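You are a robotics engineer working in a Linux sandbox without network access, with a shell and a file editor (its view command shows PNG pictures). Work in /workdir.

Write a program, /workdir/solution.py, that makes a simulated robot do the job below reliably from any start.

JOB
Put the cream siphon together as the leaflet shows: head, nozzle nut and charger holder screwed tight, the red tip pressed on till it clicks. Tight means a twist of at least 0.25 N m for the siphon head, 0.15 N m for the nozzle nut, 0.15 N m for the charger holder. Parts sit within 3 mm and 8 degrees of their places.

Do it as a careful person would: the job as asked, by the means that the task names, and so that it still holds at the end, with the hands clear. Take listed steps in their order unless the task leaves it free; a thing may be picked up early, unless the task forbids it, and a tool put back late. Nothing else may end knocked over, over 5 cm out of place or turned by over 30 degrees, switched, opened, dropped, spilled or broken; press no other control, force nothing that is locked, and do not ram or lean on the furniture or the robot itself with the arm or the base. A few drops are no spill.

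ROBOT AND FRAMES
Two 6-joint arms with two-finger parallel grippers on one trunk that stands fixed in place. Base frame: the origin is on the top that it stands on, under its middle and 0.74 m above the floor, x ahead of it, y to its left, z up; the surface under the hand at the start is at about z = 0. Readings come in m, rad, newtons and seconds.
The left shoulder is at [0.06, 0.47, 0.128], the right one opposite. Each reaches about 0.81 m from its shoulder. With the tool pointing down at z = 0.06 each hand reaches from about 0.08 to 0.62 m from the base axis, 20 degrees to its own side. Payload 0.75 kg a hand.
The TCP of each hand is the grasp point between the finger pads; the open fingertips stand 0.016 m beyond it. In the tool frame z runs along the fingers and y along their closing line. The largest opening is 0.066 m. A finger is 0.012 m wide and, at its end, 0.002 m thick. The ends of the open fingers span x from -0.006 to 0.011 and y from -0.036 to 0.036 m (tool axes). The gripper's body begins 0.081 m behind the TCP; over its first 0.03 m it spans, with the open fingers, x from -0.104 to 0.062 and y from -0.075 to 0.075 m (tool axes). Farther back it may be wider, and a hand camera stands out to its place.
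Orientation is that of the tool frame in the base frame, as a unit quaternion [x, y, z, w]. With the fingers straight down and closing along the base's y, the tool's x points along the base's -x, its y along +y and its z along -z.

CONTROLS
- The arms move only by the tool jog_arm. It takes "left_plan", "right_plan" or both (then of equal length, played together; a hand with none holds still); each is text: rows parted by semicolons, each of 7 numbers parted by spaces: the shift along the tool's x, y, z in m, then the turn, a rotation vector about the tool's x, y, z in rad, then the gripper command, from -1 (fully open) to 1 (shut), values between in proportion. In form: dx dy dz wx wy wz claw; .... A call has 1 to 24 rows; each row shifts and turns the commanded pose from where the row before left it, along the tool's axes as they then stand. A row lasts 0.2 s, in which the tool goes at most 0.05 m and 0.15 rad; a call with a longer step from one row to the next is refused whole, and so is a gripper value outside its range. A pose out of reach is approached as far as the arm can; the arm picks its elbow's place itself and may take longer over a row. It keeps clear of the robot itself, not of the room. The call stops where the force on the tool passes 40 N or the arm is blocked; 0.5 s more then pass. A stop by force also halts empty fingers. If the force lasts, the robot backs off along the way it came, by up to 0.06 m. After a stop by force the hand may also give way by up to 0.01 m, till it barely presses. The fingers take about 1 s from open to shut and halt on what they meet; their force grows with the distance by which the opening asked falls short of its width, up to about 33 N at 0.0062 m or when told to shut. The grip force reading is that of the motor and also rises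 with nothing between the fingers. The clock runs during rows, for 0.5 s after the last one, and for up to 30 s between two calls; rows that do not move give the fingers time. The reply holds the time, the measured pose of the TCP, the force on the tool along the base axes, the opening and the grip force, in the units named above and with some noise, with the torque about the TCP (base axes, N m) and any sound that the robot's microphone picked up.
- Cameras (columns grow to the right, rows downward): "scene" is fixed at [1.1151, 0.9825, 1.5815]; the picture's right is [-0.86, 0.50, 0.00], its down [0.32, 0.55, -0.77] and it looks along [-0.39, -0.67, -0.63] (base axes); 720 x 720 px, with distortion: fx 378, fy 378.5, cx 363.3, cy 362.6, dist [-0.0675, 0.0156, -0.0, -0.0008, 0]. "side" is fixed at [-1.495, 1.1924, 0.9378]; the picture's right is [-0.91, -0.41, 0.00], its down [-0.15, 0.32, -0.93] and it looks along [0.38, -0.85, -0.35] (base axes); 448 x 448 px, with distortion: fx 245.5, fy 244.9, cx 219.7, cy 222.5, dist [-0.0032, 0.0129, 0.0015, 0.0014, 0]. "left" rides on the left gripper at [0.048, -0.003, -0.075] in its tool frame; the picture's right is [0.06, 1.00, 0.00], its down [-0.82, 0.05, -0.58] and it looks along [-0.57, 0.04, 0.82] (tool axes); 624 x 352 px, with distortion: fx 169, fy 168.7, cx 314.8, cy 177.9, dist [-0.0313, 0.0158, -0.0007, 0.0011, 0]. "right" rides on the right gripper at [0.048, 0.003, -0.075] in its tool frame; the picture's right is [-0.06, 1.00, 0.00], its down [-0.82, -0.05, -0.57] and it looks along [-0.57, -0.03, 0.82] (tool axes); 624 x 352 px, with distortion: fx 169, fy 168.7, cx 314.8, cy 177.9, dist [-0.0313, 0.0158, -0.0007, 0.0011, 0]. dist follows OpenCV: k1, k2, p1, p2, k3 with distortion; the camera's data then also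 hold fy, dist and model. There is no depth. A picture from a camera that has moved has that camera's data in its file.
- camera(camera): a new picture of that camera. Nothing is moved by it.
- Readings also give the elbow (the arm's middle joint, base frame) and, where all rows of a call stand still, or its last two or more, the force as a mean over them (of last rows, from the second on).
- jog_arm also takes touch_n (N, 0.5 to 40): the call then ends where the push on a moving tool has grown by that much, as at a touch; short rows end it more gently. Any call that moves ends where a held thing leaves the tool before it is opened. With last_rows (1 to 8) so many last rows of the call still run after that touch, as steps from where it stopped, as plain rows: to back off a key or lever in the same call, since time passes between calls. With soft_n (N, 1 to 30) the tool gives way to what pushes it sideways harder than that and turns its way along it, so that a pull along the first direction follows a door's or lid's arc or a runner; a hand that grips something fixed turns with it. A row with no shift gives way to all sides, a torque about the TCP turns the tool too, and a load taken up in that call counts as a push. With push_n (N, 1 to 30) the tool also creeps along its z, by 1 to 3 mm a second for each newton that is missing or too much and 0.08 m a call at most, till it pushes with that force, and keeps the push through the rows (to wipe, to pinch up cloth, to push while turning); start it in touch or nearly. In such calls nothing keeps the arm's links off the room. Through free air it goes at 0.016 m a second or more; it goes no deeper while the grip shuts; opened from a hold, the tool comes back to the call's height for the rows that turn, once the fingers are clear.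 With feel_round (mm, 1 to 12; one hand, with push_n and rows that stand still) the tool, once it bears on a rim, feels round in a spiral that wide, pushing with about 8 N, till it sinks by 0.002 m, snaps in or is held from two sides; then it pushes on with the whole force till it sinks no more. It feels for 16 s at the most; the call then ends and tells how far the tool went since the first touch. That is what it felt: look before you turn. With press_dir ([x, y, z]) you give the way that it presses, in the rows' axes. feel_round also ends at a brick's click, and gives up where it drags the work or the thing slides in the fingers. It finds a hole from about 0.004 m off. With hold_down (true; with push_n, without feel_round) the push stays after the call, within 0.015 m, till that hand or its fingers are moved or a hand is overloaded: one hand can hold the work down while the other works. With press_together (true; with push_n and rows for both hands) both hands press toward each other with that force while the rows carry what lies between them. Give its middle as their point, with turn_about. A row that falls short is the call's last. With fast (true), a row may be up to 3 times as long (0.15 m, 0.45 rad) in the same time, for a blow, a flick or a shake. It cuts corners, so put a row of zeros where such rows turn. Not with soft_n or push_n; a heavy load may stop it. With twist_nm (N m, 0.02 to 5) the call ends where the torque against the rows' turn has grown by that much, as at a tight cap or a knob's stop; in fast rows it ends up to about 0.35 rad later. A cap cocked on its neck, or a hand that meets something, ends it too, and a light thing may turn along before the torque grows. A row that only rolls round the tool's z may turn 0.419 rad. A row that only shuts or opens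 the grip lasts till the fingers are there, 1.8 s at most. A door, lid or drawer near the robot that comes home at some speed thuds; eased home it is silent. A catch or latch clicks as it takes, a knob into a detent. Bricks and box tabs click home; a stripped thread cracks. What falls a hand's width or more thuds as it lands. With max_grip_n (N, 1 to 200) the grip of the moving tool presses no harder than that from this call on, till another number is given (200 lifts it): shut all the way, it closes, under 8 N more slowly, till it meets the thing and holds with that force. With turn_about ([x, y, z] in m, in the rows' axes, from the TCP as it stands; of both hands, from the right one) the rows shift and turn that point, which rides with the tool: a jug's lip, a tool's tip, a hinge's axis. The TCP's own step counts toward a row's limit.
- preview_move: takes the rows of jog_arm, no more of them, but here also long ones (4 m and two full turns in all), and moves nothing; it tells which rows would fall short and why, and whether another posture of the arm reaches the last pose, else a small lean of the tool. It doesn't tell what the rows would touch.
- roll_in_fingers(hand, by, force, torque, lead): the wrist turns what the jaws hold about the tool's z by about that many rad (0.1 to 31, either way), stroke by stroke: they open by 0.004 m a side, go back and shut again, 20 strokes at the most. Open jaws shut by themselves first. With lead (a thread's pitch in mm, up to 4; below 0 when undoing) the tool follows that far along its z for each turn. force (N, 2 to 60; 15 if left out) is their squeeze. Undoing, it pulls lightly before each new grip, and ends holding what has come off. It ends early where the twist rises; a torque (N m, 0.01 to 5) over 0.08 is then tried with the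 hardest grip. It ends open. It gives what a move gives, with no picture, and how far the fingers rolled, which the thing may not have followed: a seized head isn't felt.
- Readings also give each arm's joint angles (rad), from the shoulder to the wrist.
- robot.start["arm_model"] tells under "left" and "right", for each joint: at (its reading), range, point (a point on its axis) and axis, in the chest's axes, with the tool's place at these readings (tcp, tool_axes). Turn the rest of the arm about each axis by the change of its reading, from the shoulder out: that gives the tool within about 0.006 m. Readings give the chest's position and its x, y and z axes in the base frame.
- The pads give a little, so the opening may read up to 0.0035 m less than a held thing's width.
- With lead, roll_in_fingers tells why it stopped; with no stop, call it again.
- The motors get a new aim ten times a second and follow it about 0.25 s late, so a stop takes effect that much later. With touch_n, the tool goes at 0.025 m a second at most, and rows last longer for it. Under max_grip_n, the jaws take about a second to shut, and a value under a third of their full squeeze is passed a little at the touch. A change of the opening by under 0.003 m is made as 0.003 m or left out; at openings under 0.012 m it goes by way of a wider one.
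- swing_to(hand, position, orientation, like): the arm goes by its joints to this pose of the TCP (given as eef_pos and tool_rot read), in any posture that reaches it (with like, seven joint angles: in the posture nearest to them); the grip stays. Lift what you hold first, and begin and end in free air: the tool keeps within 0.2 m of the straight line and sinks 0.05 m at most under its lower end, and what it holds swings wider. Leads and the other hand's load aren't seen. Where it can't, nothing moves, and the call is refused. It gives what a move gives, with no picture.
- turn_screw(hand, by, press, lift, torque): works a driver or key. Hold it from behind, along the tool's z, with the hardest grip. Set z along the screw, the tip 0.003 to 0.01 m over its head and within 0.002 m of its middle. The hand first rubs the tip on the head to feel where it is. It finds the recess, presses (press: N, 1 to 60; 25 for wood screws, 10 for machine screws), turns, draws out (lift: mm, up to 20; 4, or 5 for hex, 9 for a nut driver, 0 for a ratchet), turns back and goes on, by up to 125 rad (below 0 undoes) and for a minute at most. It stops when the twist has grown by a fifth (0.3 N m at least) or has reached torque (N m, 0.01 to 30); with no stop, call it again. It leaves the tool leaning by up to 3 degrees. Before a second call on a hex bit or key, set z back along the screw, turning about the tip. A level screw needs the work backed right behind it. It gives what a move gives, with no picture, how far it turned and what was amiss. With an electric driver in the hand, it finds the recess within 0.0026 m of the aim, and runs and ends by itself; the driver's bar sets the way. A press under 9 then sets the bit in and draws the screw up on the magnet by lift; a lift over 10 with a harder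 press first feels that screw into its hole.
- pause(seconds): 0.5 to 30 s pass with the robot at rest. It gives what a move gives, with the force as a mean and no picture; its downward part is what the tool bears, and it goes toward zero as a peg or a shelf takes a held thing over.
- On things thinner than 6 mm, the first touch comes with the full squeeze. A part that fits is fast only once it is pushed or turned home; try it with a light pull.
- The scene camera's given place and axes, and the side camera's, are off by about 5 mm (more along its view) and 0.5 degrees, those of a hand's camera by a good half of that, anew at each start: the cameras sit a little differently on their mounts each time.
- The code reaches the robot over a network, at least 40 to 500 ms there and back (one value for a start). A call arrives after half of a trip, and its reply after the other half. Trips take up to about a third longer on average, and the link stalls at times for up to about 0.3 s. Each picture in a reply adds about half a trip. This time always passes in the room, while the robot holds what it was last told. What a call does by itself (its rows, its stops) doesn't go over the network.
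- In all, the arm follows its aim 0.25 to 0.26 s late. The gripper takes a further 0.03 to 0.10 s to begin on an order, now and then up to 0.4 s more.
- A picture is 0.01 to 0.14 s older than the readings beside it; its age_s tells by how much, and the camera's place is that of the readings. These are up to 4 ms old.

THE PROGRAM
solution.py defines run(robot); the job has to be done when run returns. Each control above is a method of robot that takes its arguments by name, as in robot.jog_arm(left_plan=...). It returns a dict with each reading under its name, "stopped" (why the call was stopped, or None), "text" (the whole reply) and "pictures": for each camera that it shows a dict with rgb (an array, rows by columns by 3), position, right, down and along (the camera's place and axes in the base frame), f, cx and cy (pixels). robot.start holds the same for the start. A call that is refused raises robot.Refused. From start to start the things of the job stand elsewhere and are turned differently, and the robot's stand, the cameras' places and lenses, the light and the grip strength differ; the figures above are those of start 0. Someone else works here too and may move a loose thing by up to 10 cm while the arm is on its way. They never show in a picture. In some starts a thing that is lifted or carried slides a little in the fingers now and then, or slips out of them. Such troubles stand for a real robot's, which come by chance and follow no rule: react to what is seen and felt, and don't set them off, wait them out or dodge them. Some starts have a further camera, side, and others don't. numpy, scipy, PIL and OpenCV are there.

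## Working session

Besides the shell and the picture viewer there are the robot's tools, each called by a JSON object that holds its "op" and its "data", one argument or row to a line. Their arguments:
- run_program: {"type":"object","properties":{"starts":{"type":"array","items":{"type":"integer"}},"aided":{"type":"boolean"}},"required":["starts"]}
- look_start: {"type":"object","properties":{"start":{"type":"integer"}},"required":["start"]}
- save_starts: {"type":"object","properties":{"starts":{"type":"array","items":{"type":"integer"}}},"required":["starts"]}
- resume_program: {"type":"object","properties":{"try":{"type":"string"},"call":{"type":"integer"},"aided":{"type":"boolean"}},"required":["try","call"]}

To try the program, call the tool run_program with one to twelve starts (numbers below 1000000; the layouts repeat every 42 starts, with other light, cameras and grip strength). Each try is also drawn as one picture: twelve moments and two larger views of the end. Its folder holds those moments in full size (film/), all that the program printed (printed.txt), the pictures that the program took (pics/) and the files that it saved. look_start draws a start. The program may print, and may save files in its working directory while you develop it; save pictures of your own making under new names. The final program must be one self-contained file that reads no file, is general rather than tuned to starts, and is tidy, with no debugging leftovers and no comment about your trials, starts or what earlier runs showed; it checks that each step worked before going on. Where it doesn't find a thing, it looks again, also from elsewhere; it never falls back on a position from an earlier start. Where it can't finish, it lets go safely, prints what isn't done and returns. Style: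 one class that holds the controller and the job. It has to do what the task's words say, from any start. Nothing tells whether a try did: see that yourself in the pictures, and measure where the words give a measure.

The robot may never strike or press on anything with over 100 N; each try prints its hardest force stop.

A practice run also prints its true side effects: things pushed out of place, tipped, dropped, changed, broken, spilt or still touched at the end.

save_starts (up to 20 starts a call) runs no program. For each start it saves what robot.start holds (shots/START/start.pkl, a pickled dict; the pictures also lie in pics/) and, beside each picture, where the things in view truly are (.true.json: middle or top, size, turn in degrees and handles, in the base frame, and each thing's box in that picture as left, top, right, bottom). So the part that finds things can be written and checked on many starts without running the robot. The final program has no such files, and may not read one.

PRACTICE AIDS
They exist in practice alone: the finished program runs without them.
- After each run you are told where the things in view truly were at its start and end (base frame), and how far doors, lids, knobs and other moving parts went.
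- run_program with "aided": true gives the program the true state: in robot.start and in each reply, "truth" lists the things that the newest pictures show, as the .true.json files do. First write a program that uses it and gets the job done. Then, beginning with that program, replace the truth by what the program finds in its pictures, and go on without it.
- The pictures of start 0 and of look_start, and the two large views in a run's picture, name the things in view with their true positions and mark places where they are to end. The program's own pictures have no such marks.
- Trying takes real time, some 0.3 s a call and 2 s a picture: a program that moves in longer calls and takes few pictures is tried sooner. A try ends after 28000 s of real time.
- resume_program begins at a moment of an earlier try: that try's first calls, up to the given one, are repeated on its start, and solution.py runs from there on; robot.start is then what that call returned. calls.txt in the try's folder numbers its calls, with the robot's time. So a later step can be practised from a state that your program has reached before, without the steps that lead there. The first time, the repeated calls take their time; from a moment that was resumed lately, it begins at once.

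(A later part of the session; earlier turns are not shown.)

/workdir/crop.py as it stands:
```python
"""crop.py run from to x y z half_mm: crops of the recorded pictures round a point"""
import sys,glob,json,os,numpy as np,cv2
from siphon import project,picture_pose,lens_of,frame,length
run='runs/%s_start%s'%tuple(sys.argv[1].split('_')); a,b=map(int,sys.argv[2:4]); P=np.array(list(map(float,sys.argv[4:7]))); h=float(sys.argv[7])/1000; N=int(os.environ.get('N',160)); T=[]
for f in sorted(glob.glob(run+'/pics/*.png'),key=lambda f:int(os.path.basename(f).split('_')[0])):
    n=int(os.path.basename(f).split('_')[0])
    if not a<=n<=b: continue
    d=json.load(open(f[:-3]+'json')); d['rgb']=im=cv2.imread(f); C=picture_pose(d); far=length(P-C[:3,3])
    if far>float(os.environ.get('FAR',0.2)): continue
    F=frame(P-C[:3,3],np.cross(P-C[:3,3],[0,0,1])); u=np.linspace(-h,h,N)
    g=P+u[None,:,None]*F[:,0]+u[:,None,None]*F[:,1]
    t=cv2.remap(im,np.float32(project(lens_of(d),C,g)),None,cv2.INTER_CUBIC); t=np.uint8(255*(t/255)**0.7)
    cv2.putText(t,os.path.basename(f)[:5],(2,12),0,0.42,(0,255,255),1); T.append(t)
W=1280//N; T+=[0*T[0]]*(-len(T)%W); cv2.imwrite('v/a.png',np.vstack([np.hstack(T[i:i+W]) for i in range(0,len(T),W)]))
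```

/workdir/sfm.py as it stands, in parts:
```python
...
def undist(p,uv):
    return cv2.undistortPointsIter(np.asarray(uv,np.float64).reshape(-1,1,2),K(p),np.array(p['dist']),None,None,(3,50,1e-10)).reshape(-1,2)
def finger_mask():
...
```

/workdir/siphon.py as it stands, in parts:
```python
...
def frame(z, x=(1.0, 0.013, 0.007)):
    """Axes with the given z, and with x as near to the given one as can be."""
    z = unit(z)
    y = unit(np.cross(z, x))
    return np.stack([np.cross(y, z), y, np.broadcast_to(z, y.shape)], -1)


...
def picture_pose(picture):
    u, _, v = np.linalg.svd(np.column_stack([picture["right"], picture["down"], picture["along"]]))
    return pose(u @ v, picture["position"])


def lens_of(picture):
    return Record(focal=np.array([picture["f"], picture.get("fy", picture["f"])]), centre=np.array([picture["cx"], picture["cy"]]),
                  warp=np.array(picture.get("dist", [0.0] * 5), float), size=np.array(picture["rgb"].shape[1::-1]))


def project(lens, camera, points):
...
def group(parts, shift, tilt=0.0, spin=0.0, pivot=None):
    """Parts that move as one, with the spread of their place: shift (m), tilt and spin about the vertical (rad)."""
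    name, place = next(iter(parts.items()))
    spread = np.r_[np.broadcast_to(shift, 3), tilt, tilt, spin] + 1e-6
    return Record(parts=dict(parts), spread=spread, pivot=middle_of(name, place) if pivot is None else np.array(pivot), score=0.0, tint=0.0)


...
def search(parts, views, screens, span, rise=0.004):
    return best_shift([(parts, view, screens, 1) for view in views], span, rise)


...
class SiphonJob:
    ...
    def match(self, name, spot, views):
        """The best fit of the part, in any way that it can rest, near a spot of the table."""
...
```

View /workdir/v/a.png

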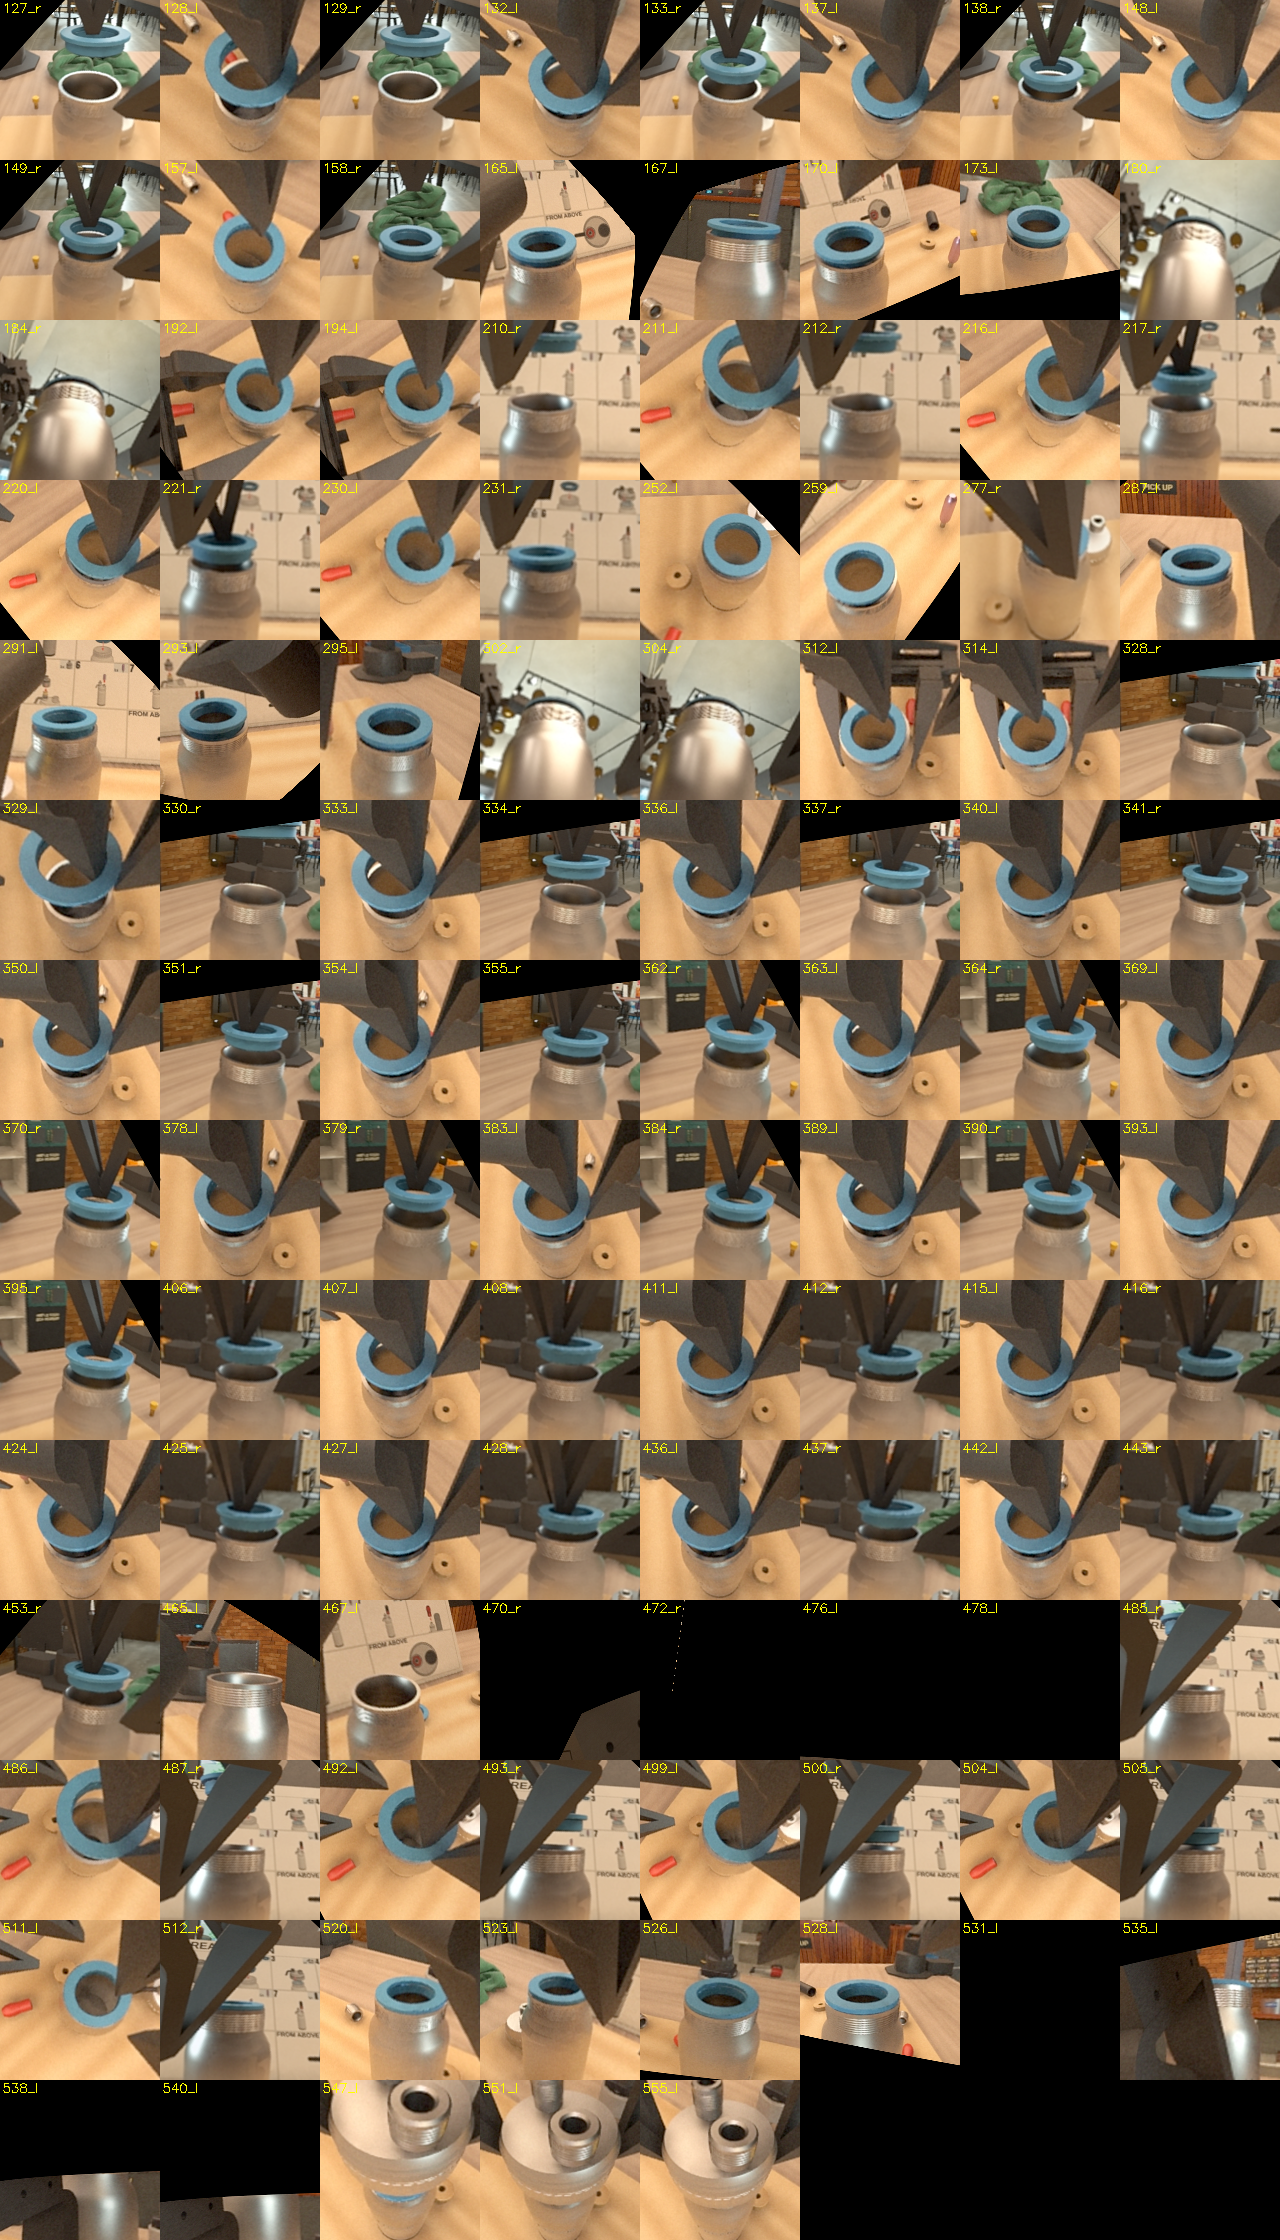

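```bash
cd /workdir && cat > t80.py <<'E'
import glob,re,pickle,numpy as np
rows=[]
for f in sorted(glob.glob('runs/0[23]*_start*/log.txt')):
    d=f[:-8]; tag=None; ev=[]
    for l in open(f):
        m=re.search(r'CHECKPOINT before_(\w+)',l)
        if m: tag=m.group(1)
        m=re.match(r'\[(\d+) .*\]\s+sunk (\S+)',l)
        if m and tag=='gasket': ev.append((int(m.group(1)),float(m.group(2))))
    if not ev: continue
    try: C=pickle.load(open(d+'/calls.pkl','rb'))
    except Exception: continue
    for n,depth in ev:
        T={}
        for c in C:
            if c[0]>n: break
            for t in c[3].get('truth') or []: T[t['name']]=(c[0],t)
        if 'head gasket' not in T or 'siphon bottle' not in T: continue
        g,b=T['head gasket'][1],T['siphon bottle'][1]
        if g['centre'][2]<0.12: continue
        rows.append((d[5:],n,depth,(g['yaw']-b['yaw'])%360,g['tilt']))
pickle.dump(rows,open('v/g.pkl','wb'))
print(len(rows))
D=np.array([r[2] for r in rows]); Y=np.radians([r[3] for r in rows]); bad=D<2.6
print('stuck',bad.sum())
print({k:round(abs(((bad-bad.mean())*np.exp(1j*k*Y)).sum())/np.sqrt(((bad-bad.mean())**2).sum()),2) for k in (4,6,8,10,12,14,16,18,20,24,28,30,32,36,48)})
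for r in rows:
    if r[2]<2.6 or sum(x[0]==r[0] for x in rows)>1: print(r,end='; ')
E
python t80.py | sed 's/np.float64//g'
```

```text
98
stuck 31
{4: (1.68), 6: (1.53), 8: (1.36), 10: (1.05), 12: (1.72), 14: (0.92), 16: (0.41), 18: (0.44), 20: (2.64), 24: (2.39), 28: (0.28), 30: (1.21), 32: (2.06), 36: (1.64), 48: (0.12)}
('022_start1', 119, -1.467, 152.0, 1); ('022_start1', 145, 4.65, 152.0, 1); ('022_start4', 123, 1.334, 288.0, 0); ('022_start4', 141, 1.679, 286.0, 0); ('022_start4', 154, 1.016, 285.0, 1); ('022_start4', 176, 1.501, 284.0, 1); ('022_start4', 195, 1.05, 286.0, 0); ('022_start4', 266, 4.603, 309.0, 0); ('024_start11', 115, -2.729, 105.0, 1); ('024_start11', 133, 1.2, 104.0, 1); ('024_start14', 119, 1.702, 211.0, 2); ('024_start14', 176, 3.99, 251.0, 1); ('024_start7', 128, 2.232, 9.0, 1); ('028_start11', 126, 4.062, 133.0, 7); ('028_start11', 193, 5.405, 124.0, 5); ('028_start13', 123, 4.538, 345.0, 8); ('028_start13', 194, 4.589, 256.0, 9); ('028_start13', 309, 4.57, 308.0, 8); ('028_start13', 377, 4.427, 309.0, 7); ('028_start13', 440, 4.774, 304.0, 9); ('028_start13', 555, 4.325, 254.0, 7); ('028_start16', 131, 2.735, 26.0, 11); ('028_start16', 201, 5.238, 18.0, 6); ('028_start16', 324, 4.746, 5.0, 7); ('028_start16', 391, 6.64, 358.0, 5); ('028_start17', 118, 4.926, 221.0, 8); ('028_start17', 188, 4.599, 197.0, 9); ('028_start17', 302, 4.788, 244.0, 8); ('028_start17', 365, 4.699, 212.0, 9); ('028_start17', 431, 4.599, 233.0, 9); ('028_start17', 549, 5.473, 264.0, 7); ('028_start17', 626, 4.989, 26.0, 7); ('028_start19', 132, 0.8589, 335.0, 10); ('028_start19', 146, 4.22, 335.0, 7); ('028_start23', 123, 4.136, 44.0, 8); ('028_start23', 200, 4.861, 24.0, 9); ('028_start23', 318, 4.517, 76.0, 8); ('028_start23', 389, 4.549, 153.0, 8); ('028_start23',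 464, 4.706, 117.0, 7); ('028_start23', 573, 5.042, 142.0, 11); ('028_start23', 650, 4.719, 227.0, 9); ('028_start24', 124, 3.405, 66.0, 8); ('028_start24', 191, 6.042, 59.0, 5); ('030_start23', 123, 1.315, 320.0, 1); ('030_start23', 145, 1.078, 319.0, 1); ('030_start23', 161, 1.322, 318.0, 1); ('030_start23', 176, 1.088, 317.0, 1); ('030_start23', 231, 2.154, 305.0, 1); ('030_start23', 343, 1.527, 298.0, 1); ('030_start23', 351, 1.913, 297.0, 1); ('030_start25', 118, 0.3727, 17.0, 1); ('030_start25', 129, 0.88, 17.0, 2); ('030_start25', 135, 1.411, 17.0, 2); ('030_start25', 147, 1.023, 15.0, 1); ('030_start25', 194, 2.073, 28.0, 2); ('030_start29', 93, 2.04, 271.0, 0); ('030_start30', 222, -0.2438, 229.0, 1); ('030_start30', 239, -0.07125, 229.0, 1); ('030_start30', 255, -0.5363, 229.0, 1); ('030_start30', 274, -0.8348, 229.0, 1); ('030_start30', 330, 6.171, 297.0, 0); ('030_start31', 138, 4.933, 255.0, 5); ('030_start31', 205, 2.432, 237.0, 1); ('031_start65', 120, 0.7763, 206.0, 0); ('031_start65', 134, 2.253, 212.0, 0); 
```

```bash
cd /workdir && cat > steps.py <<'E'
"""steps.py NNN start:x:y ...: the watcher's picture after each part was let go"""
import sys,glob,json,os,numpy as np,cv2
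from siphon import project,picture_pose,lens_of,frame,length
N=128; rows=[]
for a in sys.argv[2:]:
    s,x,y=a.split(':'); run='runs/%s_start%s'%(sys.argv[1],s); P=np.array([float(x),float(y),0.18])
    F={int(os.path.basename(f).split('_')[0]):f for f in glob.glob(run+'/pics/*.png')}; ns=sorted(F)
    pairs=[n for n in ns if n-1 in F and n+1 not in F and n>60]
    last=[n for n,m in zip(pairs,pairs[1:]+[9999]) if m-n>22]; T=[]
    for n in last[-10:]:
        d=json.load(open(F[n][:-3]+'json')); d['rgb']=im=cv2.imread(F[n]); C=picture_pose(d)
        R=frame(P-C[:3,3],np.cross(P-C[:3,3],[0,0,1])); u=np.linspace(-.055,.055,N)
        t=cv2.remap(im,np.float32(project(lens_of(d),C,P+u[None,:,None]*R[:,0]+u[:,None,None]*R[:,1])),None,cv2.INTER_CUBIC); t=np.uint8(255*(t/255)**0.7)
        cv2.putText(t,'%s:%d'%(s,n),(2,11),0,0.38,(0,255,255),1); T.append(t)
    rows.append(np.hstack([0*T[0]]*(10-len(T))+T))
cv2.imwrite('v/a.png',np.vstack(rows))
E
python steps.py 033 126:.284:.164 127:.17:-.084 128:.214:-.088 129:.262:-.104 130:.235:-.091 132:.298:.162 133:.271:.084 134:.241:.107 135:.201:.078 136:.244:-.092 137:.205:-.086 138:.209:-.178
```

```text
(no output)
```

View /workdir/v/a.png

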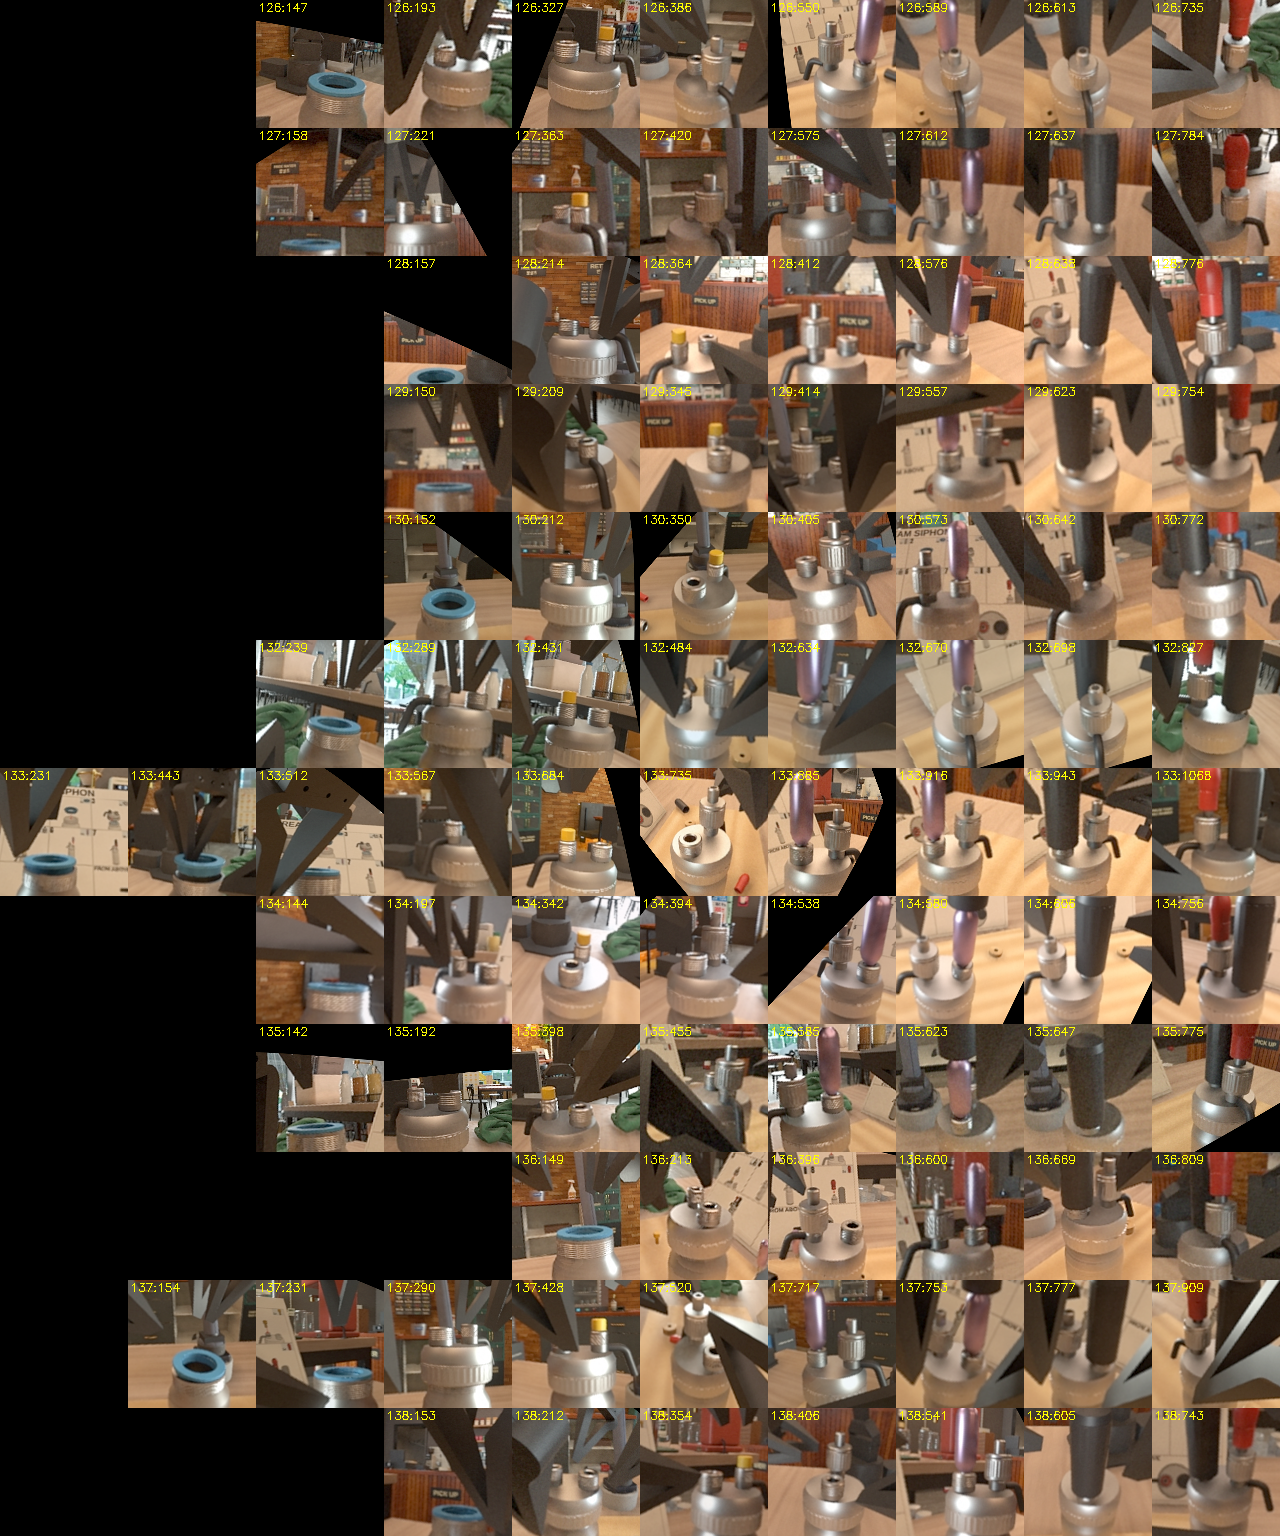

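```bash
cd /workdir && N=128 python crop.py 033_136 335 400 0.244 -0.092 0.19 45 && cmp solution.py runs/033_start126/solution.py && echo same
```

```text
same
```

View /workdir/v/a.png

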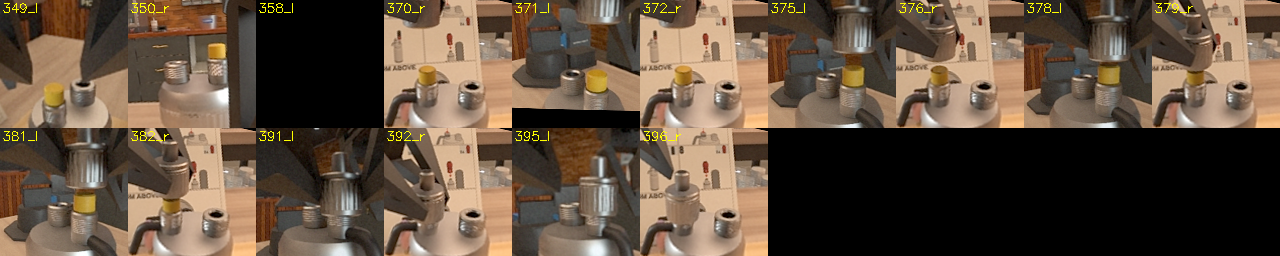

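{"op": "run_program", "data": {
  "starts": [139,140,141,142,151,153,154,155,156,157,158,159]
}}

```text
start 139: the program ran to its end; ended at 1321 s after 715 calls; force stops 0; side effects: none; picture: runs/034_start139/film.png
truly, at the start (base frame, m): siphon bottle middle [0.379, -0.142, 0.08], turned -94.0 degrees; head gasket middle [0.224, -0.145, 0.016], turned 35.0 degrees; valve piston middle [0.166, -0.241, 0.023], turned 131.0 degrees; gas charger middle [0.245, -0.37, 0.032], turned 26.0 degrees; siphon head middle [0.24, 0.181, 0.029], turned -157.0 degrees; nozzle nut middle [0.165, -0.155, 0.021], turned 89.0 degrees; charger holder middle [0.365, -0.065, 0.023], turned -53.0 degrees; green staff t-shirt middle [0.341, 0.365, 0.04], its own corners (two of the hem, then the upper outer ends) [[0.402, 0.255, 0.002], [0.223, 0.385, 0.002], [0.228, 0.368, 0.019], [0.394, 0.365, 0.001]], the middle of its top edge [0.271, 0.423, 0.011], 14% lying open; siphon parts board middle [0.274, -0.089, 0.014], turned -93.0 degrees; siphon leaflet middle [0.54, -0.121, 0.133], turned -92.0 degrees; label printer cover middle [0.772, 0.313, 0.246], turned to -0.0 degrees (shut 0.0, open 100.0); vanilla syrup pump middle [0.804, 0.472, 0.365], slid to -0.0 (shut 0.0, open 0.013)
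truly, at the end (base frame, m): siphon bottle middle [0.174, -0.062, 0.08], turned -68.0 degrees; siphon head middle [0.17, -0.071, 0.161], turned 63.0 degrees; nozzle nut middle [0.167, -0.076, 0.192], turned -137.0 degrees; charger holder middle [0.181, -0.048, 0.207], turned -33.0 degrees; tulip tip middle [0.167, -0.076, 0.216], turned -143.0 degrees; green staff t-shirt middle [0.341, 0.365, 0.04], its own corners (two of the hem, then the upper outer ends) [[0.402, 0.255, 0.002], [0.223, 0.385, 0.002], [0.228, 0.368, 0.019], [0.394, 0.365, 0.001]], the middle of its top edge [0.271, 0.423, 0.011], 14% lying open; siphon parts board middle [0.274, -0.09, 0.014], turned -93.0 degrees
truly, parts that move: label printer cover turns from 0 (shut) to 100 (open) degrees: -0 at the start, -0 to -0 on the way, -0 at the end; vanilla syrup pump slides from 0 (shut) to 13 (open) mm: -0 at the start, -0 to -0 on the way, -0 at the end; grounds drawer slides from 0 (shut) to 75 (open) mm: 0 at the start, 0 to 0 on the way, 0 at the end; dripper valve turns from 0 (shut) to 90 (open) degrees: 0 at the start, 0 to 0 on the way, 0 at the end
The siphon is put together.

start 140: the program ran to its end; ended at 1525 s after 790 calls; force stops 0; side effects: none; picture: runs/034_start140/film.png
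truly, at the start (base frame, m): siphon bottle middle [0.323, -0.229, 0.07], turned 2.0 degrees; head gasket middle [0.174, 0.279, 0.016], turned 105.0 degrees; valve piston middle [0.246, 0.039, 0.023], turned -102.0 degrees; gas charger middle [0.406, 0.006, 0.042], turned 34.0 degrees; siphon head middle [0.291, 0.259, 0.033], turned -22.0 degrees; nozzle nut middle [0.201, 0.099, 0.021], turned 83.0 degrees; charger holder middle [0.452, -0.071, 0.023], turned 162.0 degrees; tulip tip middle [0.158, 0.102, 0.013], turned 152.0 degrees; siphon parts board middle [0.311, 0.052, 0.014], turned -88.0 degrees; siphon leaflet middle [0.586, 0.172, 0.133], turned -88.0 degrees
truly, at the end (base frame, m): siphon bottle middle [0.215, -0.086, 0.08], turned 14.0 degrees; head gasket middle [0.215, -0.087, 0.148], turned -144.0 degrees; siphon head middle [0.212, -0.096, 0.161], turned 75.0 degrees; nozzle nut middle [0.211, -0.102, 0.192], turned 90.0 degrees; charger holder middle [0.219, -0.071, 0.207], turned -34.0 degrees; tulip tip middle [0.211, -0.102, 0.216], turned -81.0 degrees; green staff t-shirt middle [0.353, 0.536, 0.04], its own corners (two of the hem, then the upper outer ends) [[0.422, 0.431, 0.002], [0.233, 0.546, 0.002], [0.239, 0.529, 0.019], [0.405, 0.54, 0.001]], the middle of its top edge [0.277, 0.588, 0.011], 14% lying open
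The siphon is put together.

start 141: the program ran to its end; ended at 1207 s after 760 calls; force stops 0; side effects: none; picture: runs/034_start141/film.png
truly, at the start (base frame, m): siphon bottle middle [0.224, -0.336, 0.07], turned 42.0 degrees; head gasket middle [0.2, 0.104, 0.016], turned -60.0 degrees; gas charger middle [0.278, 0.018, 0.042], turned -38.0 degrees; siphon head middle [0.418, 0.107, 0.033], turned 38.0 degrees; nozzle nut middle [0.178, -0.046, 0.022], turned -46.0 degrees; charger holder middle [0.363, -0.063, 0.024], turned 22.0 degrees; tulip tip middle [0.173, 0.034, 0.019], turned 104.0 degrees; green staff t-shirt middle [0.454, 0.366, 0.04], its own corners (two of the hem, then the upper outer ends) [[0.491, 0.246, 0.002], [0.341, 0.409, 0.002], [0.343, 0.391, 0.019], [0.505, 0.355, 0.001]], the middle of its top edge [0.396, 0.437, 0.011], 14% lying open; siphon parts board middle [0.288, -0.061, 0.014], turned -104.0 degrees; siphon leaflet middle [0.555, -0.08, 0.133], turned -104.0 degrees
truly, at the end (base frame, m): siphon bottle middle [0.243, -0.105, 0.08], turned 53.0 degrees; siphon head middle [0.245, -0.095, 0.161], turned -102.0 degrees; nozzle nut middle [0.247, -0.089, 0.192], turned 67.0 degrees; charger holder middle [0.24, -0.121, 0.207], turned -116.0 degrees; tulip tip middle [0.246, -0.089, 0.216], turned 83.0 degrees; green staff t-shirt middle [0.454, 0.366, 0.04], its own corners (two of the hem, then the upper outer ends) [[0.491, 0.246, 0.002], [0.341, 0.409, 0.002], [0.343, 0.391, 0.019], [0.505, 0.355, 0.001]], the middle of its top edge [0.396, 0.437, 0.011], 14% lying open
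truly, parts that move: grounds drawer slides from 0 (shut) to 75 (open) mm: 0 at the start, 0 to 0 on the way, 0 at the end; label printer cover turns from 0 (shut) to 100 (open) degrees: -0 at the start, -0 to -0 on the way, -0 at the end
holder: no free way for the right arm
The siphon is put together.

start 142: the program ran to its end; ended at 1526 s after 874 calls; force stops 0; side effects: none; picture: runs/034_start142/film.png
truly, at the start (base frame, m): siphon bottle middle [0.361, -0.002, 0.08], turned 150.0 degrees; head gasket middle [0.309, 0.196, 0.016], turned 63.0 degrees; valve piston middle [0.263, -0.019, 0.023], turned 156.0 degrees; gas charger middle [0.327, -0.071, 0.042], turned 9.0 degrees; siphon head middle [0.225, 0.071, 0.033], turned -168.0 degrees; nozzle nut middle [0.22, -0.052, 0.021], turned 123.0 degrees; charger holder middle [0.452, -0.019, 0.023], turned 16.0 degrees; tulip tip middle [0.2, -0.131, 0.009], turned -159.0 degrees; siphon parts board middle [0.336, 0.038, 0.014], turned -83.0 degrees; siphon leaflet middle [0.617, 0.012, 0.133], turned -81.0 degrees; green staff t-shirt middle [0.319, 0.501, 0.04], its own corners (two of the hem, then the upper outer ends) [[0.4, 0.405, 0.002], [0.198, 0.497, 0.002], [0.207, 0.481, 0.019], [0.371, 0.511, 0.001]], the middle of its top edge [0.238, 0.544, 0.011], 14% lying open
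truly, at the end (base frame, m): siphon bottle middle [0.132, 0.115, 0.07], turned 170.0 degrees; head gasket middle [0.132, 0.115, 0.138], turned 40.0 degrees; siphon head middle [0.141, 0.111, 0.151], turned 159.0 degrees; nozzle nut middle [0.147, 0.109, 0.182], turned -77.0 degrees; charger holder middle [0.117, 0.121, 0.197], turned 6.0 degrees; tulip tip middle [0.147, 0.109, 0.206], turned 71.0 degrees; green staff t-shirt middle [0.319, 0.501, 0.04], its own corners (two of the hem, then the upper outer ends) [[0.4, 0.405, 0.002], [0.198, 0.497, 0.002], [0.207, 0.481, 0.019], [0.371, 0.511, 0.001]], the middle of its top edge [0.238, 0.544, 0.011], 14% lying open
truly, parts that move: label printer cover turns from 0 (shut) to 100 (open) degrees: -0 at the start, -0 to -0 on the way, -0 at the end
tip: the tip slipped out of the right hand
tip: the tip slipped out of the right hand
tip: the tip slipped out of the right hand
The siphon is put together.

start 151: the program ran to its end; ended at 1584 s after 1083 calls; force stops 0; side effects: none; picture: runs/034_start151/film.png
truly, at the start (base frame, m): siphon bottle middle [0.335, -0.022, 0.08], turned -164.0 degrees; head gasket middle [0.313, 0.159, 0.016], turned -45.0 degrees; valve piston middle [0.214, 0.196, 0.013], turned 50.0 degrees; gas charger middle [0.419, -0.049, 0.042], turned 151.0 degrees; siphon head middle [0.21, -0.133, 0.033], turned 75.0 degrees; nozzle nut middle [0.176, -0.251, 0.022], turned 137.0 degrees; charger holder middle [0.289, -0.251, 0.024], turned -97.0 degrees; tulip tip middle [0.216, 0.001, 0.019], turned -96.0 degrees; siphon parts board middle [0.326, -0.059, 0.014], turned -98.0 degrees; siphon leaflet middle [0.584, -0.143, 0.133], turned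 -101.0 degrees; green staff t-shirt middle [0.455, 0.344, 0.04], its own corners (two of the hem, then the upper outer ends) [[0.499, 0.226, 0.002], [0.34, 0.381, 0.002], [0.343, 0.363, 0.019], [0.507, 0.336, 0.001]], the middle of its top edge [0.393, 0.411, 0.011], 14% lying open
truly, at the end (base frame, m): siphon bottle middle [0.15, 0.103, 0.07], turned -120.0 degrees; head gasket middle [0.149, 0.102, 0.137], turned -112.0 degrees; gas charger middle [0.138, 0.092, 0.192], turned -104.0 degrees; siphon head middle [0.157, 0.109, 0.151], turned -138.0 degrees; nozzle nut middle [0.162, 0.113, 0.182], turned 135.0 degrees; charger holder middle [0.138, 0.092, 0.197], turned -88.0 degrees; tulip tip middle [0.162, 0.113, 0.206], turned -6.0 degrees; green staff t-shirt middle [0.455, 0.344, 0.04], its own corners (two of the hem, then the upper outer ends) [[0.499, 0.226, 0.002], [0.34, 0.381, 0.002], [0.343, 0.363, 0.019], [0.507, 0.336, 0.001]], the middle of its top edge [0.393, 0.411, 0.011], 14% lying open
gasket: the gasket does not sit right
gasket: the gasket does not go onto its seat
head: the bottle is not where it stood
The siphon is put together.

start 153: the program ran to its end; ended at 1335 s after 790 calls; force stops 0; side effects: none; picture: runs/034_start153/film.png
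truly, at the start (base frame, m): siphon bottle middle [0.325, -0.108, 0.08], turned 26.0 degrees; head gasket middle [0.299, -0.016, 0.016], turned 23.0 degrees; valve piston middle [0.236, 0.237, 0.023], turned 106.0 degrees; gas charger middle [0.448, -0.154, 0.042], turned -49.0 degrees; siphon head middle [0.384, 0.22, 0.033], turned -173.0 degrees; nozzle nut middle [0.229, 0.01, 0.021], turned -25.0 degrees; charger holder middle [0.407, -0.203, 0.023], turned -147.0 degrees; tulip tip middle [0.419, 0.138, 0.019], turned -1.0 degrees; siphon parts board middle [0.337, 0.017, 0.014], turned -95.0 degrees; siphon leaflet middle [0.62, -0.048, 0.133], turned -94.0 degrees; green staff t-shirt middle [0.459, 0.433, 0.04], its own corners (two of the hem, then the upper outer ends) [[0.513, 0.319, 0.002], [0.342, 0.461, 0.002], [0.346, 0.443, 0.019], [0.512, 0.43, 0.001]], the middle of its top edge [0.392, 0.496, 0.011], 14% lying open
truly, at the end (base frame, m): siphon bottle middle [0.233, -0.083, 0.08], turned 40.0 degrees; head gasket middle [0.233, -0.083, 0.147], turned 46.0 degrees; siphon head middle [0.238, -0.092, 0.161], turned 118.0 degrees; nozzle nut middle [0.241, -0.097, 0.192], turned 43.0 degrees; charger holder middle [0.226, -0.069, 0.207], turned -54.0 degrees; tulip tip middle [0.241, -0.097, 0.216], turned 14.0 degrees; green staff t-shirt middle [0.459, 0.433, 0.04], its own corners (two of the hem, then the upper outer ends) [[0.513, 0.319, 0.002], [0.342, 0.461, 0.002], [0.346, 0.443, 0.019], [0.512, 0.43, 0.001]], the middle of its top edge [0.392, 0.496, 0.011], 14% lying open
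tip: the tip is not home
The siphon is put together.

start 154: the program ran to its end; ended at 1173 s after 787 calls; force stops 0; side effects: none; picture: runs/034_start154/film.png
truly, at the start (base frame, m): siphon bottle middle [0.274, -0.043, 0.08], turned -122.0 degrees; head gasket middle [0.246, 0.129, 0.016], turned -46.0 degrees; valve piston middle [0.25, 0.293, 0.013], turned -103.0 degrees; gas charger middle [0.232, -0.237, 0.032], turned -173.0 degrees; siphon head middle [0.397, 0.204, 0.033], turned -64.0 degrees; nozzle nut middle [0.182, 0.007, 0.021], turned 13.0 degrees; charger holder middle [0.376, -0.15, 0.023], turned -13.0 degrees; tulip tip middle [0.121, 0.082, 0.014], turned 141.0 degrees; siphon parts board middle [0.266, 0.026, 0.014], turned -96.0 degrees; siphon leaflet middle [0.534, 0.0, 0.133], turned -96.0 degrees; green staff t-shirt middle [0.368, 0.472, 0.04], its own corners (two of the hem, then the upper outer ends) [[0.423, 0.358, 0.002], [0.251, 0.499, 0.002], [0.255, 0.481, 0.019], [0.421, 0.469, 0.001]], the middle of its top edge [0.301, 0.534, 0.011], 14% lying open
truly, at the end (base frame, m): siphon bottle middle [0.242, -0.087, 0.08], turned -124.0 degrees; siphon head middle [0.247, -0.095, 0.161], turned 125.0 degrees; nozzle nut middle [0.251, -0.1, 0.192], turned 139.0 degrees; charger holder middle [0.232, -0.074, 0.207], turned -74.0 degrees; tulip tip middle [0.251, -0.1, 0.216], turned -67.0 degrees; green staff t-shirt middle [0.368, 0.472, 0.04], its own corners (two of the hem, then the upper outer ends) [[0.423, 0.358, 0.002], [0.251, 0.499, 0.002], [0.255, 0.481, 0.019], [0.421, 0.469, 0.001]], the middle of its top edge [0.301, 0.534, 0.011], 14% lying open
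truly, parts that move: label printer cover turns from 0 (shut) to 100 (open) degrees: -0 at the start, -0 to -0 on the way, -0 at the end; second seaming roll slides from 0 (shut) to 13 (open) mm: -0 at the start, -0 to -0 on the way, -0 at the end; seaming head turns from 0 (shut) to 360 (open) degrees: 0 at the start, 0 to 0 on the way, 0 at the end
The siphon is put together.

start 155: the program ran to its end; ended at 1230 s after 704 calls; force stops 0; side effects: none; picture: runs/034_start155/film.png
truly, at the start (base frame, m): siphon bottle middle [0.259, -0.097, 0.08], turned -9.0 degrees; head gasket middle [0.316, 0.169, 0.016], turned 22.0 degrees; valve piston middle [0.219, 0.009, 0.023], turned 98.0 degrees; gas charger middle [0.308, -0.02, 0.042], turned 111.0 degrees; siphon head middle [0.397, 0.107, 0.033], turned 167.0 degrees; nozzle nut middle [0.132, -0.193, 0.021], turned -44.0 degrees; charger holder middle [0.221, -0.34, 0.013], turned -131.0 degrees; tulip tip middle [0.16, 0.171, 0.019], turned -166.0 degrees; green staff t-shirt middle [0.387, 0.386, 0.04], its own corners (two of the hem, then the upper outer ends) [[0.433, 0.269, 0.002], [0.271, 0.421, 0.002], [0.274, 0.403, 0.019], [0.439, 0.38, 0.001]], the middle of its top edge [0.324, 0.453, 0.011], 14% lying open; siphon leaflet middle [0.521, -0.096, 0.133], turned -99.0 degrees; siphon parts board middle [0.257, -0.043, 0.014], turned -99.0 degrees
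truly, at the end (base frame, m): siphon bottle middle [0.257, -0.097, 0.08], turned -11.0 degrees; head gasket middle [0.257, -0.097, 0.148], turned 37.0 degrees; siphon head middle [0.263, -0.089, 0.161], turned -123.0 degrees; nozzle nut middle [0.266, -0.084, 0.192], turned -125.0 degrees; charger holder middle [0.248, -0.111, 0.207], turned -123.0 degrees; tulip tip middle [0.266, -0.084, 0.216], turned 80.0 degrees; green staff t-shirt middle [0.387, 0.386, 0.04], its own corners (two of the hem, then the upper outer ends) [[0.433, 0.269, 0.002], [0.271, 0.421, 0.002], [0.274, 0.403, 0.019], [0.439, 0.38, 0.001]], the middle of its top edge [0.324, 0.453, 0.011], 14% lying open
truly, parts that move: label printer cover turns from 0 (shut) to 100 (open) degrees: -0 at the start, -0 to -0 on the way, -0 at the end; grounds drawer slides from 0 (shut) to 75 (open) mm: 0 at the start, 0 to 0 on the way, 0 at the end; print key of the label printer slides from 0 (shut) to 3 (open) mm: -0 at the start, -0 to -0 on the way, -0 at the end
The siphon is put together.

start 156: the program ran to its end; ended at 1365 s after 907 calls; force stops 0; side effects: none; picture: runs/034_start156/film.png
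truly, at the start (base frame, m): siphon bottle middle [0.392, 0.065, 0.08], turned -95.0 degrees; head gasket middle [0.246, 0.143, 0.016], turned 16.0 degrees; valve piston middle [0.17, 0.311, 0.023], turned -54.0 degrees; gas charger middle [0.454, 0.093, 0.042], turned 153.0 degrees; siphon head middle [0.386, 0.252, 0.033], turned 67.0 degrees; nozzle nut middle [0.27, -0.025, 0.022], turned 2.0 degrees; charger holder middle [0.361, -0.063, 0.024], turned 38.0 degrees; tulip tip middle [0.11, 0.132, 0.009], turned -6.0 degrees; siphon parts board middle [0.317, 0.113, 0.014], turned -83.0 degrees; siphon leaflet middle [0.576, 0.164, 0.133], turned -80.0 degrees; green staff t-shirt middle [0.305, 0.581, 0.04], its own corners (two of the hem, then the upper outer ends) [[0.387, 0.486, 0.002], [0.184, 0.576, 0.002], [0.193, 0.56, 0.019], [0.356, 0.592, 0.001]], the middle of its top edge [0.224, 0.623, 0.011], 14% lying open
truly, at the end (base frame, m): siphon bottle middle [0.161, -0.104, 0.07], turned -179.0 degrees; head gasket middle [0.161, -0.105, 0.137], turned -162.0 degrees; gas charger middle [0.154, -0.089, 0.192], turned 133.0 degrees; siphon head middle [0.165, -0.113, 0.151], turned 116.0 degrees; nozzle nut middle [0.168, -0.118, 0.182], turned -21.0 degrees; charger holder middle [0.154, -0.09, 0.197], turned -15.0 degrees; tulip tip middle [0.168, -0.118, 0.206], turned -73.0 degrees; green staff t-shirt middle [0.305, 0.581, 0.04], its own corners (two of the hem, then the upper outer ends) [[0.387, 0.486, 0.002], [0.184, 0.576, 0.002], [0.193, 0.56, 0.019], [0.356, 0.592, 0.001]], the middle of its top edge [0.224, 0.623, 0.011], 14% lying open; siphon parts board middle [0.318, 0.113, 0.014], turned -83.0 degrees
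gasket: the gasket does not go onto its seat
The siphon is put together.

start 157: the program ran to its end; ended at 1198 s after 757 calls; force stops 0; side effects: none; picture: runs/034_start157/film.png
truly, at the start (base frame, m): siphon bottle middle [0.407, -0.098, 0.08], turned -169.0 degrees; head gasket middle [0.216, 0.023, 0.016], turned 107.0 degrees; valve piston middle [0.213, 0.207, 0.013], turned 142.0 degrees; gas charger middle [0.346, -0.332, 0.032], turned -23.0 degrees; siphon head middle [0.213, -0.162, 0.033], turned 172.0 degrees; nozzle nut middle [0.156, -0.225, 0.011], turned 161.0 degrees; charger holder middle [0.3, -0.084, 0.024], turned -93.0 degrees; tulip tip middle [0.17, -0.277, 0.009], turned -173.0 degrees; siphon parts board middle [0.315, -0.043, 0.014], turned -87.0 degrees; siphon leaflet middle [0.579, -0.007, 0.133], turned -83.0 degrees; green staff t-shirt middle [0.316, 0.419, 0.04], its own corners (two of the hem, then the upper outer ends) [[0.393, 0.319, 0.002], [0.195, 0.42, 0.002], [0.203, 0.404, 0.019], [0.368, 0.427, 0.001]], the middle of its top edge [0.237, 0.465, 0.011], 14% lying open
truly, at the end (base frame, m): siphon bottle middle [0.302, 0.12, 0.08], turned -145.0 degrees; head gasket middle [0.302, 0.121, 0.148], turned 114.0 degrees; siphon head middle [0.292, 0.119, 0.161], turned 5.0 degrees; nozzle nut middle [0.286, 0.119, 0.192], turned 38.0 degrees; charger holder middle [0.318, 0.122, 0.207], turned -74.0 degrees; tulip tip middle [0.286, 0.119, 0.216], turned -23.0 degrees; green staff t-shirt middle [0.316, 0.419, 0.04], its own corners (two of the hem, then the upper outer ends) [[0.393, 0.319, 0.002], [0.195, 0.42, 0.002], [0.203, 0.404, 0.019], [0.368, 0.427, 0.001]], the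 middle of its top edge [0.237, 0.465, 0.011], 14% lying open
truly, parts that move: label printer cover turns from 0 (shut) to 100 (open) degrees: -0 at the start, -0 to -0 on the way, -0 at the end
The siphon is put together.

start 158: the program ran to its end; ended at 1168 s after 771 calls; force stops 0; side effects: none; picture: runs/034_start158/film.png
truly, at the start (base frame, m): siphon bottle middle [0.315, 0.042, 0.08], turned 163.0 degrees; head gasket middle [0.175, 0.123, 0.016], turned 105.0 degrees; valve piston middle [0.216, 0.214, 0.023], turned -98.0 degrees; gas charger middle [0.405, -0.196, 0.042], turned -92.0 degrees; siphon head middle [0.296, 0.207, 0.033], turned -40.0 degrees; nozzle nut middle [0.232, -0.054, 0.021], turned 164.0 degrees; charger holder middle [0.458, -0.11, 0.023], turned 103.0 degrees; tulip tip middle [0.129, 0.084, 0.009], turned 146.0 degrees; siphon parts board middle [0.316, 0.03, 0.014], turned -85.0 degrees; green staff t-shirt middle [0.343, 0.454, 0.04], its own corners (two of the hem, then the upper outer ends) [[0.42, 0.354, 0.002], [0.223, 0.456, 0.002], [0.231, 0.44, 0.019], [0.396, 0.462, 0.001]], the middle of its top edge [0.265, 0.501, 0.011], 14% lying open; siphon leaflet middle [0.613, -0.056, 0.133], turned -84.0 degrees
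truly, at the end (base frame, m): siphon bottle middle [0.257, 0.093, 0.08], turned 155.0 degrees; head gasket middle [0.257, 0.093, 0.148], turned 101.0 degrees; siphon head middle [0.252, 0.101, 0.161], turned -60.0 degrees; nozzle nut middle [0.249, 0.107, 0.192], turned 145.0 degrees; charger holder middle [0.265, 0.079, 0.207], turned -119.0 degrees; tulip tip middle [0.249, 0.107, 0.216], turned 94.0 degrees; green staff t-shirt middle [0.343, 0.454, 0.04], its own corners (two of the hem, then the upper outer ends) [[0.42, 0.354, 0.002], [0.223, 0.456, 0.002], [0.231, 0.44, 0.019], [0.396, 0.462, 0.001]], the middle of its top edge [0.265, 0.501, 0.011], 14% lying open
The siphon is put together.

start 159: the program ran to its end; ended at 1582 s after 779 calls; force stops 0; side effects: none; picture: runs/034_start159/film.png
truly, at the start (base frame, m): siphon bottle middle [0.323, 0.029, 0.08], turned 103.0 degrees; head gasket middle [0.187, 0.026, 0.016], turned -115.0 degrees; valve piston middle [0.173, 0.269, 0.013], turned -148.0 degrees; gas charger middle [0.238, 0.104, 0.042], turned 172.0 degrees; siphon head middle [0.338, 0.172, 0.033], turned 67.0 degrees; nozzle nut middle [0.183, -0.234, 0.022], turned -122.0 degrees; charger holder middle [0.342, -0.15, 0.024], turned 75.0 degrees; tulip tip middle [0.112, -0.005, 0.019], turned -18.0 degrees; siphon parts board middle [0.229, 0.012, 0.014], turned -93.0 degrees; siphon leaflet middle [0.498, -0.002, 0.133], turned -93.0 degrees; green staff t-shirt middle [0.31, 0.462, 0.04], its own corners (two of the hem, then the upper outer ends) [[0.37, 0.351, 0.002], [0.192, 0.483, 0.002], [0.197, 0.466, 0.019], [0.363, 0.461, 0.001]], the middle of its top edge [0.24, 0.521, 0.011],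 14% lying open; coffee filter bag middle [0.713, 0.069, 0.168], turned 99.0 degrees; label roll middle [0.724, 0.302, 0.189], turned 87.0 degrees
truly, at the end (base frame, m): siphon bottle middle [0.218, -0.084, 0.08], turned 58.0 degrees; head gasket middle [0.219, -0.084, 0.148], turned -122.0 degrees; siphon head middle [0.221, -0.074, 0.161], turned -107.0 degrees; nozzle nut middle [0.223, -0.068, 0.192], turned -36.0 degrees; charger holder middle [0.214, -0.099, 0.207], turned -22.0 degrees; tulip tip middle [0.222, -0.068, 0.216], turned 82.0 degrees; green staff t-shirt middle [0.31, 0.462, 0.04], its own corners (two of the hem, then the upper outer ends) [[0.37, 0.351, 0.002], [0.192, 0.483, 0.002], [0.197, 0.466, 0.019], [0.363, 0.461, 0.001]], the middle of its top edge [0.24, 0.521, 0.011], 14% lying open
truly, parts that move: label printer cover turns from 0 (shut) to 100 (open) degrees: -0 at the start, -0 to -0 on the way, -0 at the end
head: no free way for the left arm
The siphon is put together.
```

```bash
cd /workdir && sed -i 's/m-n>22/m-n>19/' steps.py && python steps.py 034 139:.174:-.062 140:.215:-.086 141:.243:-.105 142:.132:.115 151:.15:.103 153:.233:-.083 154:.242:-.087 155:.257:-.097 156:.161:-.104 157:.302:.12 158:.257:.093 159:.218:-.084; cmp solution.py runs/034_start139/solution.py && echo same; grep -nE "open\(|pickle|import os|import sys|truth|note\(" solution.py; grep -n "^class \|^def run" solution.py
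```

```text
same
879:class SiphonJob:
2074:def run(robot):
```

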